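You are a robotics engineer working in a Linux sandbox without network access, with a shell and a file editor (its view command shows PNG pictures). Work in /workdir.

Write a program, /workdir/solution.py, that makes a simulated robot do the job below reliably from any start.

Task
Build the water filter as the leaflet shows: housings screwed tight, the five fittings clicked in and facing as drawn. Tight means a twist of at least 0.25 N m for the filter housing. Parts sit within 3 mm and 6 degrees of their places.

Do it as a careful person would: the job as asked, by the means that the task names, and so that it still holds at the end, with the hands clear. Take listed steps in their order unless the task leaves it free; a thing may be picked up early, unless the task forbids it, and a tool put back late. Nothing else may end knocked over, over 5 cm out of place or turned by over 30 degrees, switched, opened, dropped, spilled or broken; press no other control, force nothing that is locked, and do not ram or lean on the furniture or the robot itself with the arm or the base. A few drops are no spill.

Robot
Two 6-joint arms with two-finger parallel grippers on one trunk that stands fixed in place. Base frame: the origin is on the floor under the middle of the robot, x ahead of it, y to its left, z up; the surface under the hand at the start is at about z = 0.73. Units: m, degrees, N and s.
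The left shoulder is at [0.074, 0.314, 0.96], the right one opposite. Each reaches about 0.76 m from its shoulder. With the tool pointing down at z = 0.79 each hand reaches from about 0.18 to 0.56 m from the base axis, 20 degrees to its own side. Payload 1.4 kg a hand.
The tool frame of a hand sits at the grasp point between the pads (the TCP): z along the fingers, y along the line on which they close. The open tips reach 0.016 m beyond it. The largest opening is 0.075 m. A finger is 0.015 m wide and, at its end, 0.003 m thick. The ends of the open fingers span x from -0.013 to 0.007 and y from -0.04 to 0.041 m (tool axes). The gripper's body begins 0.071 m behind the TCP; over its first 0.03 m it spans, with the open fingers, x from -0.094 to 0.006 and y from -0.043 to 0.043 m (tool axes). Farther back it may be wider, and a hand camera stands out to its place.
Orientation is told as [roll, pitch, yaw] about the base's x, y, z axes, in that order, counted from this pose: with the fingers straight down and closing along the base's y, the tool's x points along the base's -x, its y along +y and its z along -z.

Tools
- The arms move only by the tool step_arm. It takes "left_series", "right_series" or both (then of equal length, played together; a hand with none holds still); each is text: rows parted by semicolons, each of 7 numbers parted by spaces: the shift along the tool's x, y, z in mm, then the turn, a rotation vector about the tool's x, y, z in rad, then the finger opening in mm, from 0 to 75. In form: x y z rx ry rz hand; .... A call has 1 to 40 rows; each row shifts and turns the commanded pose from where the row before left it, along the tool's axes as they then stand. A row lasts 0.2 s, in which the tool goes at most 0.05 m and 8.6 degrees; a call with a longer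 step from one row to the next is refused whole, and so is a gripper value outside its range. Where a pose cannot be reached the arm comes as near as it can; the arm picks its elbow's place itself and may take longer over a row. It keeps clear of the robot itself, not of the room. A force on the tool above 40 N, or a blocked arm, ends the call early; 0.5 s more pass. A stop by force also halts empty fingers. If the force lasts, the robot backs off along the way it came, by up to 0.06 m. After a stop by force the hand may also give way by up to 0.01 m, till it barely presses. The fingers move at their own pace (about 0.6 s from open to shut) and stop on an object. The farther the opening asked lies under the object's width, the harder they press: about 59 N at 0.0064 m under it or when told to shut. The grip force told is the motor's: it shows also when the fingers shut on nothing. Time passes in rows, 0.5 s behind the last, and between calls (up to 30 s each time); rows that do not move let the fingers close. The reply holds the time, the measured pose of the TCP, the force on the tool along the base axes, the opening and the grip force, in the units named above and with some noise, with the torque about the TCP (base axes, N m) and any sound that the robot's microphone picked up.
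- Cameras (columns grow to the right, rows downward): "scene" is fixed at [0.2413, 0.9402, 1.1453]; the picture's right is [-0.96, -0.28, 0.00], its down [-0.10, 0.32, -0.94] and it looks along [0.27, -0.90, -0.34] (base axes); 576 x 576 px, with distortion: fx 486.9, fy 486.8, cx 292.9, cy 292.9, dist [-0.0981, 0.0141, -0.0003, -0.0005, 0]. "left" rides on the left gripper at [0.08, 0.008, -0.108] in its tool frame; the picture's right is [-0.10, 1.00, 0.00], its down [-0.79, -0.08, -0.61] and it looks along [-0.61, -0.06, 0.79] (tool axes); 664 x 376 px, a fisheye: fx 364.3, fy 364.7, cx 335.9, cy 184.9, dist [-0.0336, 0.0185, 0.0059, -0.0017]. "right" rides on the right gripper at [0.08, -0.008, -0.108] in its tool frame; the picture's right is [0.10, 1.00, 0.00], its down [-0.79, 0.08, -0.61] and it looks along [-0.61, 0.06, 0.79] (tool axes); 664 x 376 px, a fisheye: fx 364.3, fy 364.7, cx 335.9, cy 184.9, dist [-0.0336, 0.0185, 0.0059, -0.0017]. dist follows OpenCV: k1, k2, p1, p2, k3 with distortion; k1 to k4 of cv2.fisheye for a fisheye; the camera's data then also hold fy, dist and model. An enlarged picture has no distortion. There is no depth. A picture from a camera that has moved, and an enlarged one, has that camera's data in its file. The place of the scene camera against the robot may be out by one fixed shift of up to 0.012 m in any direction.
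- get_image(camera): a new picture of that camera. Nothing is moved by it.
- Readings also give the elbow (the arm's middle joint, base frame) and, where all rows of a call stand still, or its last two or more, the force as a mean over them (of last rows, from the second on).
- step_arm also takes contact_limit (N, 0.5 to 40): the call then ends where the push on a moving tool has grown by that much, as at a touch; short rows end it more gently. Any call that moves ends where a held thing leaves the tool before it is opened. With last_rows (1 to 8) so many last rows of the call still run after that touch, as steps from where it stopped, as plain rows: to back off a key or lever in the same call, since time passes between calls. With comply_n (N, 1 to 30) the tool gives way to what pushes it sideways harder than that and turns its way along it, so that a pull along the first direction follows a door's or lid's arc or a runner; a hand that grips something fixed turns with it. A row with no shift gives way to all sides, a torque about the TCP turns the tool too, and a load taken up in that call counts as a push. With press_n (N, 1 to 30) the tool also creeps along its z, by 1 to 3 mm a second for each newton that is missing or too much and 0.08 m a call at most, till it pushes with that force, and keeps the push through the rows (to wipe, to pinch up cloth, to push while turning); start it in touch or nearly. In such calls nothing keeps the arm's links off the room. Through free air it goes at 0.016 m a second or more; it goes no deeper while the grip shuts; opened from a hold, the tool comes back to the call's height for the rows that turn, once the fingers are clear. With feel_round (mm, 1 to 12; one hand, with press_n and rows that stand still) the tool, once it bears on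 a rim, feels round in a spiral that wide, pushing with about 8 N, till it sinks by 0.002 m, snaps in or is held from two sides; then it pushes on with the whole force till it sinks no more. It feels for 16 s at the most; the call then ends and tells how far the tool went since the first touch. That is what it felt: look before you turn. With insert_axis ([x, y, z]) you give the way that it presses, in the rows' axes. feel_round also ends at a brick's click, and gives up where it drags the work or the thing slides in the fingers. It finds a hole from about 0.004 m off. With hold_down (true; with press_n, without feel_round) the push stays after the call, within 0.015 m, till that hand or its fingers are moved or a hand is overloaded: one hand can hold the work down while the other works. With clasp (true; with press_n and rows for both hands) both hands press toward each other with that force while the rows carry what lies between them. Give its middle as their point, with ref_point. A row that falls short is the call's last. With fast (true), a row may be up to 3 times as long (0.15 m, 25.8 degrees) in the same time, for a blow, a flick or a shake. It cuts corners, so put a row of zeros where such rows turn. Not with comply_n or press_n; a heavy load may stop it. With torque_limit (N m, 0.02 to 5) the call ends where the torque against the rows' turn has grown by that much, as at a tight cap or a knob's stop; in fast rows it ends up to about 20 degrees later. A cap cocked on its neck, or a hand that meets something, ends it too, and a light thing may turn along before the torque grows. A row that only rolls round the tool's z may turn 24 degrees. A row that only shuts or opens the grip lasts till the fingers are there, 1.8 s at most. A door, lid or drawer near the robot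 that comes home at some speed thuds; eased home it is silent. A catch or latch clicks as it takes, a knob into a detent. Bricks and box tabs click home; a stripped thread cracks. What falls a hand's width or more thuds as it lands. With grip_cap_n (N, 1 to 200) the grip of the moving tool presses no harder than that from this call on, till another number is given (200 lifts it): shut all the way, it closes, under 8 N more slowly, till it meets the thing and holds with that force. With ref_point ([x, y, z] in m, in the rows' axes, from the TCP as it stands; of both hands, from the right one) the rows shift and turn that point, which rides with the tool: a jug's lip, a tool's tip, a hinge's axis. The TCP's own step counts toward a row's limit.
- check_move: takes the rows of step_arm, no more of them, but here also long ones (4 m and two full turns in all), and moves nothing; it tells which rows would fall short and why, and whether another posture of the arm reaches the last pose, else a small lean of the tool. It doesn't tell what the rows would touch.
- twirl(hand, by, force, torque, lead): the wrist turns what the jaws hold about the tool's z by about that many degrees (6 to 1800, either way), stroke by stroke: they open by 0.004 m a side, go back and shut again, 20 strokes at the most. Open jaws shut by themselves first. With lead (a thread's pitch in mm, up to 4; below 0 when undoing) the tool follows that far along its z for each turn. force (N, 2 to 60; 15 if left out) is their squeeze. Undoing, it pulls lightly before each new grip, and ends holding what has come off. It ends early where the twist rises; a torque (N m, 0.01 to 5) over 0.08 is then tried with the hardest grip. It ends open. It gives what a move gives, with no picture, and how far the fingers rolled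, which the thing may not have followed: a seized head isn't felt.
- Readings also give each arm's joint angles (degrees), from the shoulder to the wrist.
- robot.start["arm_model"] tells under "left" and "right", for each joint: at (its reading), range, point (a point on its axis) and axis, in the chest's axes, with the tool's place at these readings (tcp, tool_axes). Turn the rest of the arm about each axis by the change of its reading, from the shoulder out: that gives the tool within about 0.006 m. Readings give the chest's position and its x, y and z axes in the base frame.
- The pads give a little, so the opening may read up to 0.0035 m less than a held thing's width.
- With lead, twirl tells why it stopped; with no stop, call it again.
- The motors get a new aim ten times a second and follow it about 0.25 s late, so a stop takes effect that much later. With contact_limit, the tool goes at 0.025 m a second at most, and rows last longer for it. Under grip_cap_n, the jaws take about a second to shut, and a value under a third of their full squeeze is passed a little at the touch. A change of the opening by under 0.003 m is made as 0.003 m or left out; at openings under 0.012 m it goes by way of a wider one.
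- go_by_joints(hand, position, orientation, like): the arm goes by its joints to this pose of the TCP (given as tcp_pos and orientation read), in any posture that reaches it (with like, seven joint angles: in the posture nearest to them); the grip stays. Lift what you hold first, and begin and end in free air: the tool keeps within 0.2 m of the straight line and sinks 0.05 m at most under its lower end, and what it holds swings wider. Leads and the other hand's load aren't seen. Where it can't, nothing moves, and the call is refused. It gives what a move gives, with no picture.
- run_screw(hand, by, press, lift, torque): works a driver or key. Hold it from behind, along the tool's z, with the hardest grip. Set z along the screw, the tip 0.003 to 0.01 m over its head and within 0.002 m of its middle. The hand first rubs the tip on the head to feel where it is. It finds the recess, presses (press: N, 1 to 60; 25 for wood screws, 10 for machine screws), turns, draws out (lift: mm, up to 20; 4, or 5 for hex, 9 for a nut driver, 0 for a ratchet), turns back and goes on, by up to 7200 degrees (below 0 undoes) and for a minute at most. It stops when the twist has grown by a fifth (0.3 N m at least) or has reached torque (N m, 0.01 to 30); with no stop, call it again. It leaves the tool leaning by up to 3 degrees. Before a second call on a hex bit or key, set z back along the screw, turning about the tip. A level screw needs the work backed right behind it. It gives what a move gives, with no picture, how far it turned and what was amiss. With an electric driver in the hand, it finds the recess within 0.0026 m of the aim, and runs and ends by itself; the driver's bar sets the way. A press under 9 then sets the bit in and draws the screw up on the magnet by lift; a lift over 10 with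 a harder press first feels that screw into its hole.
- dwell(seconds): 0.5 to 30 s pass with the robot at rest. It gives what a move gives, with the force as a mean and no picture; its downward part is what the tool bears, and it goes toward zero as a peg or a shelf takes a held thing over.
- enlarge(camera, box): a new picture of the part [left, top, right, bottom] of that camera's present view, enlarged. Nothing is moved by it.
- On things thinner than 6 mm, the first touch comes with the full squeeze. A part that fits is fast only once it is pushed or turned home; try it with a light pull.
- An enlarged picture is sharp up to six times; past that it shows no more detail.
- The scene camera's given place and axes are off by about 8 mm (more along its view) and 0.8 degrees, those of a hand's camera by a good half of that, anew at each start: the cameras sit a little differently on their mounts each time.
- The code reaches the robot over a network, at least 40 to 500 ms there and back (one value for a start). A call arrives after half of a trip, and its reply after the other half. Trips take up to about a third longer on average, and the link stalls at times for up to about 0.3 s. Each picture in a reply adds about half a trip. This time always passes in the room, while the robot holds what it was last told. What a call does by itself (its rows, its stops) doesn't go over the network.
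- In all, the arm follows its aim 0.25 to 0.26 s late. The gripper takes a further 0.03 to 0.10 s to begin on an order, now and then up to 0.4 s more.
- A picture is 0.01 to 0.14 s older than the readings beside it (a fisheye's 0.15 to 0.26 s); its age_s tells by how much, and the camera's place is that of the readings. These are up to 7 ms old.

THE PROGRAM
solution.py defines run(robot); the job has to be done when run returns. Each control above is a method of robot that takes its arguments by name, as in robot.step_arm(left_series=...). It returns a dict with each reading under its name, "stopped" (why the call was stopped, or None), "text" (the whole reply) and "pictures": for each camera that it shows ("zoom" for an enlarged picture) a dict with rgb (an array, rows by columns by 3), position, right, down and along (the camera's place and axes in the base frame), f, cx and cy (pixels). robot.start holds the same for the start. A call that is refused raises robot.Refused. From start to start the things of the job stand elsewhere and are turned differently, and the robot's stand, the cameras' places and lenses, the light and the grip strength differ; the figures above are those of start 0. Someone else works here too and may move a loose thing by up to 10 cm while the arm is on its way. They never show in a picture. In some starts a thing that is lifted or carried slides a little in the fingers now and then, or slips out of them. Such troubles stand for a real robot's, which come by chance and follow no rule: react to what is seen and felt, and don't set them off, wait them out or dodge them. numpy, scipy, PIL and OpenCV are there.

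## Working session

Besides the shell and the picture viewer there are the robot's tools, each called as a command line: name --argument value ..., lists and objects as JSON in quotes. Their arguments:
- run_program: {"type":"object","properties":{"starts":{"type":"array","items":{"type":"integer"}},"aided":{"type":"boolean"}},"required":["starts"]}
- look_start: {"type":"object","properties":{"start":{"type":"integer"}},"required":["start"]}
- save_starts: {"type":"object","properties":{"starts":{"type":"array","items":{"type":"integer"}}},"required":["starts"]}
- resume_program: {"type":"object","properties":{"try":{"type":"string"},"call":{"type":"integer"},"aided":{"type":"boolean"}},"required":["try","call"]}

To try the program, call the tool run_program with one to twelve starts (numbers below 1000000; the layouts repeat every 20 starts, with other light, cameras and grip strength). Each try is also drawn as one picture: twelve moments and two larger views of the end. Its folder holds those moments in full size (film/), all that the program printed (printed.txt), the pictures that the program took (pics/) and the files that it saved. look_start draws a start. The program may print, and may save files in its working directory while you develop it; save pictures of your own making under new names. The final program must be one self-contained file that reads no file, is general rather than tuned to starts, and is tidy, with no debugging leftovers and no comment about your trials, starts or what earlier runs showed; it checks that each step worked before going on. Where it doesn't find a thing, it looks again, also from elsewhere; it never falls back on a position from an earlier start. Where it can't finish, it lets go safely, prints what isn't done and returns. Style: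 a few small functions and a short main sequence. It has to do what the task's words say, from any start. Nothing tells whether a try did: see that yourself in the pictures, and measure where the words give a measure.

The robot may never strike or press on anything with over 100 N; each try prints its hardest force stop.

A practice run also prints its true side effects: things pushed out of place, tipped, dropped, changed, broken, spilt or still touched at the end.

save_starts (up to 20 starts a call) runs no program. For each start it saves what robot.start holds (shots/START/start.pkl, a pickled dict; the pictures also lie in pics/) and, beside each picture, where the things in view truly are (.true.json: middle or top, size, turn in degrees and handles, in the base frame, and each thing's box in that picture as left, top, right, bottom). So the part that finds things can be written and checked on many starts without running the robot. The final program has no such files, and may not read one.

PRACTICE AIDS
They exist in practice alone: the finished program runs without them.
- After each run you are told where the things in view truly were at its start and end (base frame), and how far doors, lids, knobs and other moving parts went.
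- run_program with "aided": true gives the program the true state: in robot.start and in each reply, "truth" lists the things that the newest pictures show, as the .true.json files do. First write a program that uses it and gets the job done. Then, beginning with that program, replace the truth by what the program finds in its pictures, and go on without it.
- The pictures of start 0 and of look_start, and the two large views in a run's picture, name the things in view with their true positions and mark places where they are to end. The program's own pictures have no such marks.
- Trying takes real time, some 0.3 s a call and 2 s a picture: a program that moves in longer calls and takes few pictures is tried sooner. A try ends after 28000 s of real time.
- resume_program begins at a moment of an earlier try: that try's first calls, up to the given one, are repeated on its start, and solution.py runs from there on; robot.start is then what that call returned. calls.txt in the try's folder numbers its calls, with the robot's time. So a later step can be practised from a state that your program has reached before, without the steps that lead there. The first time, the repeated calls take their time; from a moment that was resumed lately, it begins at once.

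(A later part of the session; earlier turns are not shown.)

```bash
cd /workdir && wc -l src/*.py dev/*.py && cat src/s1.py
```

```text
   318 src/s1.py
   268 src/s2.py
   105 src/s3.py
   169 src/s4.py
   139 src/s5.py
    22 dev/base.py
    28 dev/cal1.py
    34 dev/cal2.py
    40 dev/common.py
     7 dev/crop.py
    22 dev/dbg.py
    28 dev/e1.py
    23 dev/e10.py
    11 dev/e11.py
    22 dev/e12.py
    21 dev/e13.py
    21 dev/e14.py
    10 dev/e15.py
    33 dev/e16.py
    18 dev/e17.py
    29 dev/e2.py
    45 dev/e3.py
    23 dev/e4.py
    17 dev/e5.py
    27 dev/e6.py
    31 dev/e7.py
    21 dev/e8.py
    39 dev/e9.py
    27 dev/fing.py
    29 dev/geo.py
    33 dev/hooks.py
    15 dev/mont.py
     9 dev/off.py
    21 dev/pfit.py
    15 dev/plot.py
    51 dev/steps.py
     4 dev/sub.py
    29 dev/trace.py
   313 dev/vis.py
  2117 total
"""Build the water filter of the leaflet. Lengths are in mm, angles in degrees, forces in N.

The arms' readings are some millimetres and degrees out, so each hand finds its true place by laying a model of
the filter's base onto its camera's pictures. Parts are found, and measured in the grip, in the same way.
"""
import itertools
from contextlib import suppress
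from dataclasses import dataclass, replace
from functools import lru_cache

import cv2
import numpy as np
from scipy.linalg import block_diag
from scipy.spatial import ConvexHull
from scipy.spatial.transform import Rotation


class Trouble(Exception):
    """A step did not work."""


# ---------------------------------------------------------------- poses


def frame(position=(0, 0, 0), turn=(0, 0, 0)):
    """A 4x4 pose from a position and a rotation vector."""
    pose = np.eye(4)
    pose[:3, :3] = cv2.Rodrigues(np.radians(np.asarray(turn, float)))[0]
    pose[:3, 3] = position
    return pose


def carry(pose, points):
    return np.asarray(points, float) @ pose[:3, :3].T + pose[:3, 3]


def inverse(pose):
    return np.linalg.inv(pose)


def nudged(pose, step):
    """The pose shifted by step[:3] and turned about its own origin by step[3:], in outer axes."""
    moved = frame(turn=step[3:]) @ pose
    moved[:3, 3] = pose[:3, 3] + step[:3]
    return moved


def raised(pose, height):
    return frame((0, 0, height)) @ pose


def between(start, end):
    """The step for which nudged(start, step) is end."""
    turn = Rotation.from_matrix(end[:3, :3] @ start[:3, :3].T).as_rotvec(degrees=True)
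    return np.r_[end[:3, 3] - start[:3, 3], turn]


def slopes_of(poses_of, x, step=0.01):
    """How each of the poses that poses_of(x) gives moves with each entry of x."""
    moved = np.array([poses_of(x + step * unit) for unit in np.eye(len(x))])
    change = (moved - poses_of(x)) / step
    spin = np.degrees(change[..., :3, :3] @ moved[..., :3, :3].swapaxes(-1, -2))
    return np.concatenate([change[..., :3, 3], spin[..., (2, 0, 1), (1, 2, 0)]], axis=-1).transpose(1, 2, 0)


def along(poses, pace):
    """Poses on straight lines through these, at most pace mm and a fifth as many degrees apart."""
    for start, goal in zip(poses, poses[1:]):
        step = between(start, goal)
        count = int(np.ceil(max(np.linalg.norm(step[:3]), 5 * np.linalg.norm(step[3:])) / pace))
        for k in range(1, count + 1):
            yield nudged(start, step * k / count)


# ---------------------------------------------------------------- shapes


class Shape:
    """The edges that a thing shows, and the convex solids with which it hides and meets others."""

    def __init__(self):
        self.edges = np.zeros((0, 6))
        self.skin = np.zeros((0, 3))
        self.flanks, self.solids = [], []

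    def line(self, a, b, spacing=4):
        a, b = np.array(a, float), np.array(b, float)
        length = np.linalg.norm(b - a)
        count = max(1, int(length / spacing))
        points = a + np.outer((np.arange(count) + 0.5) / count, b - a)
        self.edges = np.vstack([self.edges, np.hstack([points, np.tile((b - a) / length, (count, 1))])])
        return self

    def loop(self, corners, spacing=4):
        for a, b in zip(corners, np.roll(corners, 1, axis=0)):
            self.line(a, b, spacing)
        return self

    def circle(self, radius, z, at=np.eye(4)):
        angle = np.linspace(0, 2 * np.pi, int(np.clip(2 * radius, 16, 48)), endpoint=False)
        c, s, zero = np.cos(angle), np.sin(angle), 0 * angle
        points = carry(at, np.c_[radius * c, radius * s, zero + z])
        self.edges = np.vstack([self.edges, np.hstack([points, np.c_[-s, c, zero] @ at[:3, :3].T])])
        return self

    def lump(self, corners):
        """A solid round these corners, without edges to look for."""
        planes = np.unique(ConvexHull(corners).equations.round(6), axis=0) * (1, 1, 1, -1)
        self.solids.append((planes, None))
        spans = [np.linspace(low, high, 2 + int((high - low) / 9)) for low, high in zip(corners.min(0), corners.max(0))]
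        points = np.stack(np.meshgrid(*spans), axis=-1).reshape(-1, 3)
        depth = (planes[:, 3] - points @ planes[:, :3].T).min(1)
        self.skin = np.vstack([self.skin, corners, points[np.abs(depth) < 3]])
        return self

    def box(self, low, high, spacing=4):
        (x0, y0, z0), (x1, y1, z1) = low, high
        plan = [(x0, y0), (x1, y0), (x1, y1), (x0, y1)]
        for z in (z0, z1):
            self.loop([(x, y, z) for x, y in plan], spacing)
        for x, y in plan:
            self.line((x, y, z0), (x, y, z1), spacing)
        return self.lump(corners_of(low, high))

    def turned(self, profile, bore=0, at=np.eye(4), rims=True):
        """A solid of revolution from its (radius, z) outline, bottom to top."""
        for radius, z in profile * rims:
            self.circle(radius, z, at)
        for (r0, z0), (r1, z1) in zip(profile, profile[1:]):
            if z1 > z0:
                self.flanks.append((r0, z0, r1, z1, at))
                hollow = cone_planes(bore + 1, z0 - 9, bore + 1, z1 + 9, at) if bore else None
                self.solids.append((cone_planes(r0, z0, r1, z1, at), hollow))
                for radius, z in np.linspace((r0, z0), (r1, z1), 2 + int((z1 - z0) / 8)):
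                    self.skin = np.vstack([self.skin, Shape().circle(radius, z, at).edges[::2, :3]])
        if bore:
            self.circle(bore, profile[0][1], at).circle(bore, profile[-1][1], at)
        return self

    def outline(self, eye):
        """Edge points with their directions, the flanks' included, as seen from eye."""
        found = [self.edges]
        for r0, z0, r1, z1, at in self.flanks:
            x, y, z = carry(inverse(at), eye)
            cosine = (r0 + (r1 - r0) * (z - z0) / (z1 - z0)) / max(np.hypot(x, y), 1e-6)
            if abs(cosine) < 1 and z1 - z0 > 3:
                for angle in np.arctan2(y, x) + np.arccos(cosine) * np.array([1, -1]):
                    out = np.array([np.cos(angle), np.sin(angle), 0])
                    ends = carry(at, [out * r0 + (0, 0, z0), out * r1 + (0, 0, z1)])
                    found.append(Shape().line(*ends, spacing=3).edges)
        return np.vstack(found)

    def hides(self, points, eye, margin=-0.4):
        """Which points lie behind this shape, grown by margin."""
        hidden = np.zeros(len(points), bool)
        for planes, hollow in self.solids:
            enter, leave = crossing(planes, points, eye, margin)
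            enter, leave = np.maximum(enter, 0), np.minimum(leave, 1)
            struck = enter < leave
            if hollow is not None:
                start, end = crossing(hollow, points, eye, -margin - 1)
                struck &= (start > enter) | (end < leave)
            hidden |= struck
        return hidden

    def distances(self, points):
        """Roughly how far each point lies outside this shape."""
        return np.min([(points @ planes[:, :3].T - planes[:, 3]).max(1) for planes, _ in self.solids], axis=0)


def corners_of(low, high):
    return np.array(list(itertools.product(*zip(low, high))), float)


def cone_planes(r0, z0, r1, z1, at):
    angle = np.linspace(0, 2 * np.pi, 24, endpoint=False)
    slope = (r1 - r0) / (z1 - z0)
    sides = np.c_[np.cos(angle), np.sin(angle), np.full(24, -slope), np.full(24, r0 - slope * z0)]
    planes = np.vstack([sides / np.hypot(1, slope), [0, 0, 1, z1], [0, 0, -1, -z0]])
    normals = planes[:, :3] @ at[:3, :3].T
    return np.c_[normals, planes[:, 3] + normals @ at[:3, 3]]


def crossing(planes, points, eye, margin):
    """Where the rays from the points to the eye enter and leave a convex solid (0 to 1)."""
    room = planes[:, 3] + margin - points @ planes[:, :3].T
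    rate = (eye - points) @ planes[:, :3].T
    share = room / np.where(np.abs(rate) < 1e-9, 1e-9, rate)
    return np.where(rate < 0, share, -np.inf).max(1), np.where(rate >= 0, share, np.inf).min(1)


# ---------------------------------------------------------------- pictures

GAMMA = 1.8


class Picture:
    def __init__(self, data, pose):
        self.data, self.pose = data, pose
        self.rgb = cv2.GaussianBlur(np.asarray(data["rgb"], np.float32), (0, 0), 0.7)
        self.edge_maps = lru_cache(lambda blur: edge_maps(self.rgb, blur))

    def project(self, points):
        """Pixels of points that are given in the camera's own frame."""
        data = self.data
        side = np.maximum(np.hypot(points[..., 0], points[..., 1]), 1e-9)
        if data.get("model") == "fisheye":
            angle = np.arctan2(side, points[..., 2])
            out = angle * np.polyval(np.r_[data["dist"][::-1], 1], np.minimum(angle, 1.3) ** 2)
        else:
            out = side / np.maximum(points[..., 2], 1e-3)
        focus = data["f"], data.get("fy", data["f"])
        return points[..., :2] * (out / side)[..., None] * focus + (data["cx"], data["cy"])

    def within(self, pixels, border=3):
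        return np.all((pixels > border) & (pixels < np.array(self.rgb.shape[1::-1]) - 1 - border), axis=-1)

    def sample(self, pixels):
        flat = pixels.reshape(len(pixels), -1, 2).astype(np.float32)
        values = cv2.remap(self.rgb, flat[..., 0], flat[..., 1], cv2.INTER_LINEAR, borderMode=cv2.BORDER_REPLICATE)
        return values.reshape(pixels.shape[:-1] + (3,))

    def visible(self, shape, pose, blockers=()):
        """The edges that the shape shows at this pose, in its own frame; blockers are (shape, pose, margin)."""
        eye = self.pose[:3, 3]
        edges = shape.outline(carry(inverse(pose), eye))
        edges = edges[self.within(self.project(carry(inverse(self.pose) @ pose, edges[:, :3])))]
        for other, place, margin in [(shape, pose, -0.4), *blockers]:
            into = inverse(place)
            edges = edges[~other.hides(carry(into @ pose, edges[:, :3]), carry(into, eye), margin)]
        return edges


def pixels_and_normals(picture, edges, pose):
    pixels = picture.project(carry(pose, edges[:, :3]))
    along = picture.project(carry(pose, edges[:, :3] + 0.1 * edges[:, 3:])) - pixels
    along /= np.maximum(np.linalg.norm(along, axis=1, keepdims=True), 1e-9)
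    return pixels, along[:, ::-1] * (-1, 1)


def nearest_edges(picture, pixels, normals, reach):
    """For each pixel, how far along its normal the picture has an edge, and how clear that is (0 to 1)."""
    offsets = np.arange(-reach - 1.5, reach + 1.6, 0.5)
    line = pixels[:, None] + offsets[:, None] * normals[:, None]
    aside = 1.2 * normals[:, None, ::-1] * (1, -1)
    light = sum(picture.sample(line + k * aside) for k in (-1, 0, 1)) / 3
    light = 255 * (light / 255) ** GAMMA
    steep = np.linalg.norm((light[:, 2:] - light[:, :-2]) / (light.mean(1, keepdims=True) + 25), axis=2)
    before, middle, after = steep[:, :-2], steep[:, 1:-1], steep[:, 2:]
    clear = middle ** 2 / (middle ** 2 + 0.05 ** 2)
    merit = (middle >= before) * (middle >= after) * clear * middle ** 0.3 * np.exp(-(offsets[2:-2] / reach) ** 2)
    pick = np.arange(len(pixels)), merit.argmax(1)
    fine = (after[pick] - before[pick]) / np.maximum(2 * middle[pick] - before[pick] - after[pick], 1e-6)
    return offsets[2:-2][pick[1]] + 0.25 * np.clip(fine, -1, 1), clear[pick] * (merit[pick] > 0)


def fit(sights, poses_of, doubt, start=None, reaches=(8, 6, 4, 3, 2, 2, 2)):
    """Lay edges onto pictures. Each sight is (picture, edges); poses_of(x) gives their poses in the cameras'
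    frames for the unknowns x, which are expected round zero with the covariance doubt.
    Returns x, its covariance and, for each sight, how much of its edges was met and of how much."""
    belief = np.linalg.inv(doubt)
    x = np.zeros(len(doubt)) if start is None else start
    couplings = slopes_of(poses_of, x)
    for reach in reaches:
        normal, right, met = belief.copy(), -belief @ x, []
        for (picture, edges), pose, coupling in zip(sights, poses_of(x), couplings):
            if not len(edges):
                met.append((0, 0))
                continue
            pixels, normals = pixels_and_normals(picture, edges, pose)
            moved = [picture.project(carry(nudged(pose, step), edges[:, :3])) for step in 0.01 * np.eye(6)]
            slopes = ((moved - pixels) * normals).sum(2).T / 0.01 @ coupling
            miss, clear = nearest_edges(picture, pixels, normals, reach)
            weight = clear * picture.within(pixels) / (1 + (2.5 * miss / reach) ** 2)
            normal += slopes.T @ (slopes * weight[:, None])
            right += slopes.T @ (weight * miss)
            worth = 1 - 0.7 * np.abs(edges[:, 5])
            met.append((worth @ ((clear > 0.3) & (np.abs(miss) < 1.2)), worth.sum()))
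        x = x + np.linalg.solve(normal, right)
    return x, np.linalg.inv(normal), np.array(met)


def share_of(met):
    """The share of edges that were met; a few alone do not count for much."""
    return met[:, 0].sum() / max(20, met[:, 1].sum())


def edge_maps(rgb, blur):
    """Edge strength for each of eight normal directions."""
    dx, dy = (cv2.Sobel(np.log(rgb + 25), cv2.CV_32F, i, 1 - i) / 8 for i in (1, 0))
    total = (dx ** 2 + dy ** 2).sum(2)
    maps = []
    for angle in np.arange(8) * np.pi / 8:
        power = ((dx * np.cos(angle) + dy * np.sin(angle)) ** 2).sum(2)
        strength = ((power / (total + 1e-9)) ** 4 * total / (total + 0.05 ** 2)).astype(np.float32)
        maps.append(cv2.GaussianBlur(strength, (0, 0), blur) - cv2.GaussianBlur(strength, (0, 0), 4 * blur))
    return np.array(maps)


def edge_scores(picture, edges, poses, blur=2):
    """How well the edges lie on the picture's for each of many poses in the camera's frame."""
    maps, scores = picture.edge_maps(blur), []
    for batch in np.array_split(poses, 1 + len(poses) * len(edges) // 200000):
        points = edges[:, :3] @ batch[:, :3, :3].transpose(0, 2, 1) + batch[:, None, :3, 3]
        pixels = picture.project(points)
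        along = picture.project(points + edges[:, 3:] @ batch[:, :3, :3].transpose(0, 2, 1)) - pixels
        way = np.round(np.arctan2(along[..., 0], -along[..., 1]) * 8 / np.pi).astype(int) % 8
        inside = picture.within(pixels)
        column, row = np.moveaxis(np.round(pixels * inside[..., None]).astype(int), -1, 0)
        scores.append((maps[way, row, column] * inside).mean(1))
    return np.concatenate(scores)


def grid(*ranges):
    """All combinations of steps, each range given as (extent to either side, spacing)."""
    return np.array(list(itertools.product(*(np.arange(-(e // s), e // s + 1) * s for e, s in ranges))), float)
```

```bash
cd /workdir && cat src/s2.py
```

```text
# ---------------------------------------------------------------- the robot's build

CHEST = frame((0, 0, 960))
DOWNWARD = frame(turn=(0, 180, 0))
LINKS = [((20, 0, 0), (0, 1, 0)), ((0, 0, 264), (0, 1, 0)), ((-60, 0, 245), (0, 1, 0))]
JOINT_LOW, JOINT_HIGH = np.array([-148, -88, 30, -88, 2, -118]), np.array([173, 118, 175, 88, 178, 118])
CAMERA_MOUNT = {"left": frame((80, 7.8, -107), (-28.42, -31.37, 91.75)),
                "right": frame((79.9, -7.8, -107.7), (-30.57, -27.72, 81.1))}
FINGER_BACK = [(5.9, 3.14, 12.4), (6.0, 5.06, 1.4), (6.0, 7.37, -11.6), (6.8, 13.94, -29.6), (6.8, 21.5, -47.6)]
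FINGER_FRONT = [(-12.7, 0.77, 10.4), (-22.1, 0.77, -1.6), (-29.6, 0.77, -13.6), (-37.1, 0.77, -25.6)]
OPEN = 75


def hand_pose(position, lean=0, heading=0, roll=0):
    """A tool pose with the fingers leaning from straight down toward the heading."""
    return frame(position, (0, 0, heading)) @ frame(turn=(roll, 0, 0)) @ frame(turn=(0, -lean, 0)) @ DOWNWARD


@lru_cache
def gripper(width):
    """The hand's shape in its tool frame, with the edges of the fingers that its own camera sees."""
    shape = Shape().lump(corners_of((-94, -43, -200), (6, 43, -62)))
    for side in (1, -1):
        def placed(points):
            return (np.array(points) + (0, width / 2, 0)) * (1, side, 1)
        for curve in (FINGER_BACK, FINGER_FRONT)[:1 + (width > 30)]:
            for a, b in zip(placed(curve), placed(curve)[1:]):
                shape.line(a, b, 2.5)
        shape.line(*placed([(3.8, 0.5, 18.2), (3.8, 2, 18.2)]), 0.5)
        knuckle = [(6, 0, -12), (-29, 0, -12), (6, 7.5, -12), (-29, 5, -12)]
        shape.lump(placed(knuckle + [(6, 0, 16), (-9, 0, 16), (6, 3, 16), (-9, 3, 16)]))
        shape.lump(placed(knuckle + [(6, 0, -66), (-66, 0, -66), (6, 28, -66), (-66, 20, -66)]))
    return shape


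CAMERA_CORNERS = corners_of((68, -24, -134), (102, 24, -100))
CAMERA_BODY = Shape().lump(np.vstack([CAMERA_CORNERS, corners_of((0, -15, -190), (6, 15, -130))]))
HAND_SKIN = np.vstack([gripper(OPEN).skin, CAMERA_BODY.skin])


def chain(joints, side):
    """The TCP's pose in the chest's frame at six joint angles, with each joint's axis and a point on it."""
    links = [((60, 300 * side, 0), (0, 0, -side)), *LINKS, ((0, 0, 73.5), (-side, 0, 0)), ((0, 0, 0), (0, 0, -side))]
    pose, axes, points = np.eye(4), [], []
    for (offset, axis), angle in zip(links, joints - np.array([0, 0, 0, 0, 90, 0])):
        pose = pose @ frame(offset, np.multiply(axis, angle))
        axes.append(pose[:3, :3] @ axis)
        points.append(pose[:3, 3])
    return pose @ frame((44.1, 0, 166.8)), np.array(axes), np.array(points)


def solve_joints(pose, side):
    """The joint angles, elbow up, for a TCP pose in the chest's frame; beyond its reach the arm is stretched out."""
    wrist = carry(pose, (-44.1, 0, -166.8)) - (60, 300 * side, 0)
    swing = np.degrees(np.arctan2(wrist[1], wrist[0]))
    into = frame(turn=(0, 0, -swing))
    pitch, bend, spin = Rotation.from_matrix((into @ pose)[:3, :3]).as_euler("YXZ", degrees=True)
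    out, _, up = carry(into, wrist) - (20, 0, 0) - carry(frame(turn=(0, pitch, 0)), (0, 0, 73.5))
    upper, fore = 264, np.hypot(60, 245)
    span = np.clip(np.hypot(out, up), upper - fore + 0.01, upper + fore - 0.01)
    shoulder = np.degrees(np.arctan2(out, up) - np.arccos((upper ** 2 + span ** 2 - fore ** 2) / (2 * upper * span)))
    elbow = np.degrees(np.arccos((span ** 2 - upper ** 2 - fore ** 2) / (2 * upper * fore)) + np.arctan2(60, 245))
    flex = (pitch - shoulder - elbow + 180) % 360 - 180
    return np.array([-side * swing, shoulder, elbow, flex, 90 - side * bend, -side * spin])


def weight_levers(joints, side):
    """How hard the hand's weight pulls each joint round, as a share of its pull on a lever of 300 mm."""
    pose, axes, points = chain(joints, side)
    return (np.cross(carry(pose, (-44, 0, -110)) - points, (0, 0, -1)) * axes).sum(1) / 300


# ---------------------------------------------------------------- one arm

# What may be amiss in an arm's readings: the stand (6), the joints' zeros (6), their sag (6) and a local rest (6).
ERROR_MEAN = np.r_[0, 0, 0, 0, -0.7, 0, np.zeros(6), 0, 0.1, 0.7, 1.3, 0.2, 0, np.zeros(6)]
ERROR_SPREAD = np.r_[12, 8, 5, 0.4, 0.4, 0.5, 0.6, 0.6, 0.7, 3.5, 2, 2, 0.01, 0.4, 0.5, 0.6, 0.3, 0.01, np.full(6, 0.13)]
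BACKLASH, GIVE = np.array([0.17, 0, 0, 0.03, 0.04, 0.04]), np.array([0.06, 0.06, 0.06, 0, 0, 0])
FRICTION = np.array([0.42, 0.98, 0.55, 0.55, 0.38, 0.4])
RUN_UP = np.array([0.9, 1, 1, 1, 1.2, 1])
SMALLEST_TURN = np.array([0.04, 0.04, 0.05, 0.07, 0.08, 0.1])
STIFFNESS = np.radians([80, 80, 80, 10, 10, 10])


def leeway(joints):
    """How far the joint nearest to one of its limits is from it."""
    return min(*(joints - JOINT_LOW), *(JOINT_HIGH - joints))


def halted(reply):
    """Why a call ended early or fell short, if it did."""
    return reply.get("stopped") or next((note for key, note in reply.items() if "out of reach" in key), None)


class Stopped(Trouble):
    """A move ended early."""


class Arm:
    """Moves a hand to true poses: it keeps an estimate of the readings' errors and of the joints' friction."""

    def __init__(self, robot, name):
        self.robot, self.name, self.side = robot, name, 1 if name == "left" else -1
        self.mount, self.lens = CAMERA_MOUNT[name], robot.start["pictures"][name]
        self.errors, self.doubt = ERROR_MEAN.copy(), np.diag(ERROR_SPREAD ** 2)
        self.bias, self.friction = np.zeros(6), FRICTION
        self.joints = self.aim = np.delete(robot.start[f"{name}_joint angles"], 2)
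        self.command, self.opening = chain(self.aim, self.side)[0], OPEN
        self.read(robot.start)

    def read(self, reply):
        told = frame(np.multiply(reply[f"{self.name}_tcp_pos"], 1000))
        told[:3, :3] = Rotation.from_euler("xyz", reply[f"{self.name}_orientation"], degrees=True).as_matrix()
        motors = solve_joints(inverse(CHEST) @ told @ DOWNWARD, self.side)
        if halted(reply):
            self.aim, self.command = motors, chain(motors, self.side)[0]
        self.lead = self.aim - self.bias - motors
        self.joints = motors - GIVE * self.lead - BACKLASH * np.tanh(self.lead / 0.2)
        self.width, self.reply = 1000 * reply[f"{self.name}_width"], reply

    def forget(self, angle):
        """The local part of the errors fades as the joints turn."""
        keep = np.r_[np.ones(18), np.full(6, np.exp(-0.15 - angle / 25))]
        self.errors = self.errors * keep
        self.doubt = self.doubt * np.outer(keep, keep) + np.diag((1 - keep ** 2) * ERROR_SPREAD ** 2)

    def pose_with(self, errors):
        stand, zeros, sag, rest = errors.reshape(4, 6)
        true = self.joints + zeros + rest + sag * weight_levers(self.joints, self.side)
        return nudged(CHEST, stand) @ chain(true, self.side)[0]

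    @property
    def pose(self):
        return self.pose_with(self.errors)

    def joints_for(self, goal):
        stand, zeros, sag, rest = self.errors.reshape(4, 6)
        joints = plain = solve_joints(inverse(nudged(CHEST, stand)) @ goal, self.side) - zeros - rest
        for _ in range(2):
            joints = plain - sag * weight_levers(joints, self.side)
        return joints

    def path(self, poses, pace):
        return [self.joints_for(pose) for pose in along(poses, pace)]

    def drive(self, aims, rest=2, **options):
        """Send the motors through these joint aims, a row for each, and then let them rest."""
        rows = []
        for aim in aims:
            for pose in along([self.command, chain(aim, self.side)[0]], 40):
                row = between(np.eye(4), inverse(self.command) @ pose)
                shift, turn = row[:3].round(1), np.radians(row[3:]).round(4)
                rows.append(" ".join(f"{value:.4f}" for value in (*shift, *turn, self.opening)))
                self.command = self.command @ frame(shift, np.degrees(turn))
            self.aim = aim
        rows += [f"0 0 0 0 0 0 {self.opening:.1f}"] * rest
        for first in range(0, len(rows), 40):
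            reply = self.robot.step_arm(**{f"{self.name}_series": ";".join(rows[first:first + 40])}, **options)
            if halted(reply):
                break
        self.read(reply)
        if halted(reply):
            raise Stopped(f"the {self.name} arm was held up ({halted(reply)})")

    def follow(self, path, free=True):
        """Go through these joint angles, leading each joint by its friction. In free air the lead is learned,
        and the motors are eased at the end so that nothing creeps."""
        last, ways, aims = self.joints, np.zeros(6), []
        self.forget(np.abs(path[-1] - last).max())
        for joints in path:
            moves = np.abs(joints - last) > SMALLEST_TURN
            ways = np.where(moves, np.sign(joints - last), ways)
            aims = aims or [last + self.bias + 0.9 * ways * self.friction]
            last = np.where(moves, joints, last)
            aims.append(last + self.bias + ways * self.friction)
        self.drive(aims + [aims[-1]] * 2 + [last + self.bias] * free, rest=0)
        if free:
            surprise = np.clip(last - self.joints, -0.8, 0.8) * np.abs(ways)
            self.bias = self.bias + 0.25 * surprise
            self.friction = np.clip(self.friction + 0.06 * ways * surprise, 0.5 * FRICTION, 2 * FRICTION)

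    def move(self, *goals, pace=25, free=True):
        self.follow(self.path([self.pose, *goals], pace) or [self.joints], free)

    def lower(self, goal, height=12):
        """Come down onto a pose in free air. Joints stick and jump over small angles, so each is given a run-up."""
        top = raised(goal, height)
        down = [self.joints_for(top), *self.path([top, goal], max(3.1, height / 10))]
        travel = down[-1] - down[0]
        ways = np.where(np.abs(travel) > 0.3, np.sign(travel), 1)
        extra = ways * np.maximum(RUN_UP - ways * travel, 0)
        path = self.path([self.pose, top], 12)[:-1]
        path += [joints - extra * left for joints, left in zip(down, np.linspace(1, 0, len(down)))]
        self.follow(path)

    def settle(self, goal, allowed, height=12):
        """Come down onto a pose again and again, till the hand stops within the allowed distances of it."""
        for attempt in range(10):
            self.lower(goal, 10 if attempt else height)
            if np.linalg.norm(between(goal, self.pose)[:3] / allowed) < 1 + attempt / 8:
                break

    def strain(self, point, force, torque=(0, 0, 0)):
        """How far the motors' aims must lead for the hand to put this force (N) and torque (N m) on a point."""
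        pose, axes, points = chain(self.joints, self.side)
        into = pose @ inverse(self.pose)
        force, torque = into[:3, :3] @ force, into[:3, :3] @ torque
        return ((np.cross(carry(into, point) - points, force) / 1000 + torque) * axes).sum(1) / STIFFNESS

    def rub(self, pose, point, offsets, force):
        """Slide a point that the hand holds through these offsets from a pose, bearing down on it lightly."""
        last, aims = self.joints_for(frame(offsets[0]) @ pose), []
        for offset, step in zip(offsets[1:], np.diff(offsets, axis=0)):
            joints = self.joints_for(frame(offset) @ pose)
            drag = 0.4 * step / np.linalg.norm(step) - (0, 0, 1)
            lead = 0.8 * self.friction * np.clip((joints - last) / SMALLEST_TURN, -1, 1)
            aims.append(joints + self.bias + lead + self.strain(point, force * drag))
            last = joints
        self.drive(aims, rest=0)

    def push(self, pose, point, force):
        """From a pose in touch, put a force on a point and take it off again. Returns what was heard."""
        start = self.joints_for(pose) + self.bias
        full = start + self.strain(point, force)
        with suppress(Stopped):
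            self.drive([*np.linspace(start, full, 6)[1:], full, *np.linspace(full, start, 5)[1:]], rest=0)
        heard = self.reply.get("heard", "")
        self.ease()
        return heard

    def ease(self):
        """Take the strain off the motors where the hand stands."""
        for _ in range(3):
            before = self.joints
            self.drive(np.linspace(self.aim, self.joints + self.bias, 4)[1:], rest=1)
            if np.abs(self.joints - before).max() < 0.3:
                break

    def jump(self, goal):
        """Go to a pose in free air by the robot's own planning, which also sets the motors' aim afresh."""
        self.aim = self.joints_for(goal)
        self.command = chain(self.aim, self.side)[0]
        told = CHEST @ self.command @ DOWNWARD
        angles = Rotation.from_matrix(told[:3, :3]).as_euler("xyz", degrees=True)
        self.read(self.robot.go_by_joints(hand=self.name, position=(told[:3, 3] / 1000).tolist(),
                                          orientation=angles.tolist(), like=np.insert(self.aim, 2, 0).tolist()))
        self.drive([])

    def grip(self, opening, force=200):
        self.opening = opening
        self.drive([], rest=7, grip_cap_n=force)

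    def picture(self):
        return Picture(self.robot.get_image(camera=self.name)["pictures"][self.name], self.pose @ self.mount)

    def find_mount(self):
        """Measure how the camera sits on the hand, from the fingers in its picture."""
        picture, hand = self.picture(), gripper(round(self.width, 1))
        edges, steps = picture.visible(hand, self.pose), grid(*[(12, 1.5)] * 3, *[(0, 1)] * 3)

        def seen(step):
            return [inverse(nudged(CAMERA_MOUNT[self.name], step))]
        best = steps[edge_scores(picture, edges, np.array([seen(step)[0] for step in steps]), 3).argmax()]
        step, _, met = fit([(picture, edges)], seen, np.diag([3.3] * 3 + [0.27] * 3) ** 2, best)
        self.mount = inverse(seen(step)[0])
        return share_of(met)
```

```bash
cd /workdir && cat src/s3.py src/s4.py
```

```text
# ---------------------------------------------------------------- the parts

COLLARS = [frame((34.5, y, 0)) for y in (85, 0, -85)]
PORTS = [frame((-45.5, y, 0)) for y in (122, 60, 0, -60, -122)]
BOARD = -30
HEADINGS = range(-90, 91, 10)


def base_shape():
    shape = Shape().box((-77.5, -145, -26.5), (77.5, 145, 0), 5)
    for at in PORTS:
        shape.circle(6.2, 0, at)
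    for at in COLLARS:
        shape.turned([(22.85, 0), (22.85, 13.5)], 19.3, at).turned([(5.4, 0), (5.4, 22.5), (3.9, 24)], at=at)
        shape.loop(carry(at, [(-49.8, -27.2, 0), (-37.6, -27.2, 0), (-37.6, 27.2, 0), (-49.8, 27.2, 0)]))
    return shape


def brace_shape():
    shape = Shape().box((-14, -105, 0), (14, 105, 12))
    for y in (-85, 0, 85):
        shape.circle(6.8, 12, frame((0, y, 0)))
    return shape


def fitting(*profile):
    """A fitting's round body on its stem."""
    return Shape().turned([(5.6, -14), (5.6, 0)]).turned(profile)


def tap_shape():
    shape = fitting((9.6, 0), (9.6, 23.2))
    bend = [(0, 32.2 * (np.cos(a) - 1), 101.7 + 32.2 * np.sin(a)) for a in np.linspace(0, np.pi, 9)]
    pipe = np.array([(0, 0, 23.2), *bend, (0, -64.4, 92)])
    for start, way in zip(pipe, np.diff(pipe, axis=0)):
        at = frame(start, (np.degrees(np.arctan2(-way[1], way[2])), 0, 0))
        shape.turned([(5.1, 0), (5.1, np.linalg.norm(way))], at=at, rims=False)
    return shape


def elbow_shape():
    nozzle = [(7.2, 10), (7.2, 24.1), (7.8, 24.1), (7.8, 28.9)]
    return fitting((9.8, 0), (9.8, 30)).turned(nozzle, at=frame((0, 0, 21.6), (-90, 0, 0)))


@dataclass(eq=False)
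class Kind:
    """Heights are those of a part's own origin, counted from the base's top."""
    shape: Shape
    grip: tuple = ()  # where the TCP goes, seen along the hand's heading
    width: float = 0
    squeeze: float = 0
    leans: tuple = ()
    mouth: float = 14  # where it meets its socket
    seat: float = 0  # where it ends
    stands: float = -14  # where it waits
    headings: range = HEADINGS
    faces: bool = True  # whether it has to face one way


RING = Kind(Shape().turned([(28.9, 0.7), (28.9, 4.6)], 23.4), (-5, 26, 17.5), 5, 20, (28, 32, 36), 13.5, 0, -22, faces=False)
CARTRIDGE = Kind(Shape().turned([(17.1, 0), (17.1, 6.3), (17.1, 84.7), (17.1, 91.2), (5.2, 91.2), (5.2, 101)]),
                 (-4, 0, 64), 34, 25, (28, 34, 40), 24, 0, BOARD, faces=False)
CAP = Kind(Shape().turned([(20, 0), (20, 10.7), (17, 15.2)]), (-6, 0, 17.5), 40, 20, (28, 34, 40), 102, 91.5, BOARD, faces=False)
HOUSING = Kind(Shape().turned([(27.35, 0), (27.35, 114), (20, 118.4), (5.7, 118.4), (5.7, 132)]),
               (-3, 0, 58), 54.5, 40, (45, 50, 55), 13.5, 5, BOARD, faces=False)
BRACE = Kind(brace_shape(), (0, 42, 17), 28, 60, (35, 40), 137, 123, BOARD, range(-90, 91, 180))
GAUGE = Kind(fitting((18.5, 9.1), (18.5, 24.7)).circle(16.9, 24.7), (-4, 0, 24), 37, 40, (35, 40, 45, 50))
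DRAIN = Kind(fitting((10.92, 0.6), (10.92, 17.3), (9.6, 18.3)), (-8, 0, 19), 21.6, 40, (30, 35, 40, 45))
VALVE = Kind(fitting((10.5, 0), (10.5, 8.5)).box((-5.1, -18.5, 9.2), (5.1, 18.5, 23.8), 2.5),
             (-5, 0, 24), 37, 40, (30, 35, 40, 45), headings=range(1))
TAP = Kind(tap_shape(), (-10, 0, 46), 10.2, 50, (45, 50, 55), headings=range(-30, 1, 10))
ELBOW = Kind(elbow_shape(), (-4, 9.5, 24), 38.7, 40, (25, 30, 45, 50), headings=range(1))
BASE = Kind(base_shape())

# How far a part may lie from where it is thought to be: shifts and turns, in the hand's axes if it is held.
STANDING = (5, 5, 0.5, 0.2, 0.2, 3)
HELD = (2.5, 0.7, 2.5, 1, 2.5, 1)
SEATED = (0.4, 0.4, 1.5, 0.8, 0.8, 2)
FIXED = (0.001,) * 6


class Part:
    def __init__(self, name, kind, socket=None, place=None):
        self.name, self.kind, self.shape, self.socket = name, kind, kind.shape, socket
        self.hand, self.place, self.spread, self.share = None, place, STANDING, 0

    @property
    def pose(self):
        return self.hand.pose @ self.place if self.hand else self.place

    def pass_to(self, hand, spread):
        pose = self.pose
        self.hand, self.place, self.spread = hand, inverse(hand.pose) @ pose if hand else pose, spread

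    def edges_in(self, picture, blockers, pose=None):
        """The edges that it shows; a stem is hidden unless it is held."""
        edges = picture.visible(self.shape, self.pose if pose is None else pose, blockers)
        return edges if self.hand or self.kind is BASE else edges[edges[:, 2] > -0.1]

    def moved(self, step):
        """Its place after a small step; a held part turns about the pads."""
        return frame(step[:3], step[3:]) @ self.place if self.hand else nudged(self.place, step)


# ---------------------------------------------------------------- the bench


NARROW, WIDE = (10, 8, 6, 4, 3, 2), (24, 20, 16, 12, 9, 6, 4, 3, 2)


class Bench:
    """What is known of the base, the parts and the two hands."""

    def __init__(self, robot):
        self.left, self.right = self.arms = Arm(robot, "left"), Arm(robot, "right")
        self.base, self.parts = Part("base", BASE), []
        self.base.spread = FIXED

    def blockers(self, but, viewer):
        """All that may hide a part from an arm's camera."""
        things = [(part.shape, part.pose, 1) for part in [self.base, *self.parts] if part is not but]
        things += [(gripper(round(arm.width)), arm.pose, 2) for arm in self.arms]
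        return things + [(CAMERA_BODY, self.other(viewer).pose, 2)]

    def snapshot(self):
        return [(thing, vars(thing).copy()) for thing in (*self.arms, self.base, *self.parts)]

    @staticmethod
    def restore(snapshot):
        for thing, values in snapshot:
            vars(thing).update(values)

    def observe(self, arms, parts=()):
        """Take a picture with each arm, and fit the arms' errors and the parts' places to them all at once.
        Each part, the base too, is left with the share of its edges that were met."""
        pictures, parts = [arm.picture() for arm in arms], [self.base, *parts]
        before, tries = self.snapshot(), []
        for suspect in ("nothing", "slide", "arms"):
            self.restore(before)
            if suspect == "slide" and not any([self.find_slide(arms, pictures, part) for part in parts if part.hand]):
                continue
            for arm in arms * (suspect == "arms"):
                arm.doubt = arm.doubt + np.diag(np.r_[np.zeros(18), np.full(6, 0.3 ** 2)])
            met = self.match(arms, pictures, parts, WIDE if suspect == "arms" else NARROW)
            shares = [part.share for part in parts]
            tries.append((share_of(met) + sum(shares[1:2]) - 0.1 * len(tries), self.snapshot()))
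            if all(hit > 0.65 * count for hit, count in met if count > 15):
                break
        self.restore(max(tries, key=lambda entry: entry[0])[1])
        for arm, picture in zip(arms, pictures):
            picture.pose = arm.pose @ arm.mount
        return pictures

    def find_slide(self, arms, pictures, part):
        """Put a held part at the height between the pads that suits the pictures best; tell if that is a new one."""
        poses, scores = [raised(part.pose, -drop) for drop in range(0, 46, 3)], 0
        for arm, picture in zip(arms, pictures):
            picture.pose, blockers = arm.pose @ arm.mount, self.blockers(part, arm)
            rims = [part.edges_in(picture, blockers, pose) for pose in poses]
            rims = [edges[np.abs(edges[:, 5]) < 0.5] for edges in rims]
            scores += np.array([edge_scores(picture, edges, (inverse(picture.pose) @ pose)[None], 3)[0]
                                * min(len(edges), 30) ** 0.5 if len(edges) else 0 for edges, pose in zip(rims, poses)])
        part.place = inverse(part.hand.pose) @ poses[scores.argmax()]
        return scores.argmax() > 0

    def match(self, arms, pictures, parts, reaches, start=None):
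        errors, places = [arm.errors for arm in arms], [part.place for part in parts]
        cuts = np.cumsum([24] * len(arms) + [6] * len(parts))
        doubt = block_diag(*[arm.doubt for arm in arms], *[np.diag(part.spread) ** 2 for part in parts])

        def apply(x):
            steps = np.split(x, cuts)
            for arm, error, step in zip(arms, errors, steps):
                arm.errors = error + step
            for part, place, step in zip(parts, places, steps[len(arms):]):
                part.place = place
                part.place = part.moved(step)
            for arm, picture in zip(arms, pictures):
                picture.pose = arm.pose @ arm.mount
            poses = [part.pose for part in parts]
            return [inverse(picture.pose) @ pose for picture in pictures for pose in poses]
        x = np.zeros(len(doubt)) if start is None else start
        for stage in (reaches, (3, 2, 2)):
            apply(x)
            sights = [(picture, part.edges_in(picture, self.blockers(part, arm)))
                      for arm, picture in zip(arms, pictures) for part in parts]
            x, rest, met = fit(sights, apply, doubt, x, stage)
        apply(x)
        for arm, cut in zip(arms, cuts):
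            arm.doubt = rest[cut - 24:cut, cut - 24:cut]
        for k, part in enumerate(parts):
            part.share = share_of(met[k::len(parts)])
        return met

    def other(self, arm):
        return self.right if arm is self.left else self.left

    def load(self, arm):
        return [part for part in self.parts if part.hand is arm]

    def cloud(self, but=(), hands=()):
        """Points on all that is in the way, with hands at these poses."""
        points = [carry(part.pose, part.shape.skin) for part in [self.base, *self.parts] if part not in but]
        return np.vstack(points + [carry(pose, HAND_SKIN) for pose in hands])

    def surroundings(self, but, places):
        """The cloud for working at these places, without what the part there stands on."""
        cloud = self.cloud(but)
        for place in places:
            offset = cloud - place[:3, 3]
            cloud = cloud[(offset[:, 2] > 1) | (np.linalg.norm(offset, axis=1) > 60)]
        return cloud

    def room(self, pose, cloud, width, load=()):
        """How near a hand at this pose, and the parts it holds, come to the points of the cloud or the board."""
        points = carry(inverse(pose), cloud)
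        points = points[np.all(np.abs(points - (0, 0, -60)) < (140, 140, 180), axis=1)]
        solids = [(gripper(round(width)), np.eye(4)), (CAMERA_BODY, np.eye(4))]
        solids += [(part.shape, part.place) for part in load]
        gaps = [shape.distances(carry(inverse(at), points)).min(initial=99) for shape, at in solids]
        lows = [carry(pose, CAMERA_CORNERS)] + [carry(pose @ part.place, part.shape.edges[:, :3]) for part in load]
        return min(*gaps, np.vstack(lows)[:, 2].min() - self.base.pose[2, 3] - BOARD)

    def comfort(self, arm, poses, cloud, width):
        """A mark for working at these poses: up to 0 where the joints and the hand have room to spare."""
        joints = [arm.joints_for(pose) for pose in poses]
        spare = min(map(leeway, joints))
        if spare < 2:
            return -np.inf
        room = min(self.room(pose, cloud, width) for pose in poses)
        twist = max(abs(angles[4] - 90) + abs(angles[5]) for angles in joints)
        return -(max(0, 40 - spare) / 8) ** 2 - (max(0, 16 - room) / 3) ** 2 - (twist / 50) ** 2 - (joints[0][0] / 25) ** 2

    def travel(self, arm, goal):
        """Take the hand to a pose over and round whatever is in the way."""
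        start, load, width = arm.pose, self.load(arm), max(arm.width, arm.opening)
        cloud = self.cloud(load, [self.other(arm).pose])
        least = min(20, *(self.room(pose, cloud, width, load) - 2 for pose in (start, goal)))
        low = min(start[2, 3], goal[2, 3])
        for rise, back in sorted(itertools.product(range(0, 241, 20), range(0, 201, 40)), key=sum):
            ends = [frame((-back, 0, max(0, low + rise - pose[2, 3]))) @ pose for pose in (start, goal)]
            route = [start, *ends, goal]
            if all(leeway(joints) > 0 for joints in arm.path(route, 40)) and all(
                    self.room(pose, cloud, width, load) > least for pose in along(route, 12)):
                return arm.move(*route[1:])
        raise Trouble(f"no free way for the {arm.name} hand")


    def watch(self, part, pose, hands):
        """Take the free hand to where its camera has a good second view of a part that the other hand brings to
        a pose, clear of all the poses that this hand is to take, of which the first is the one to be watched."""
        arm, target = self.other(part.hand), carry(pose, (0, 0, 10))
        cloud, picture, views = self.cloud([], hands), Picture(arm.lens, None), []
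        first = target - carry(hands[0] @ part.hand.mount, (0, 0, 0))
        things = [(thing.shape, thing.pose, 1) for thing in self.parts if not thing.hand]
        things += [(gripper(round(part.hand.width)), hands[0], 2), (CAMERA_BODY, hands[0], 2)]
        for lean, heading, distance in itertools.product((0, 20, 40), range(-100, 101, 20), (210, 260, 310)):
            view = hand_pose((0, 0, 0), lean, heading)
            view = frame(target - carry(view @ arm.mount, (0, 0, distance))) @ view
            if leeway(arm.joints_for(view)) > 15 and self.room(view, cloud, OPEN) > 35:
                picture.pose, blockers = view @ arm.mount, things + [(gripper(OPEN), view, 2)]
                seen = len(picture.visible(part.shape, pose, blockers))
                base = len(picture.visible(BASE.shape, self.base.pose, blockers + [(part.shape, pose, 1)]))
                across = np.linalg.norm(np.cross(first, picture.pose[:3, 2]))
                views.append((seen * base ** 0.5 * across ** 2 / distance, view))
        if not views:
            return []
        arm.opening = OPEN
        self.travel(arm, max(views, key=lambda entry: entry[0])[1])
        return [arm]

    def park(self, arm):
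        self.travel(arm, hand_pose((300, 440 * arm.side, 980), 10, 10 * arm.side))
```

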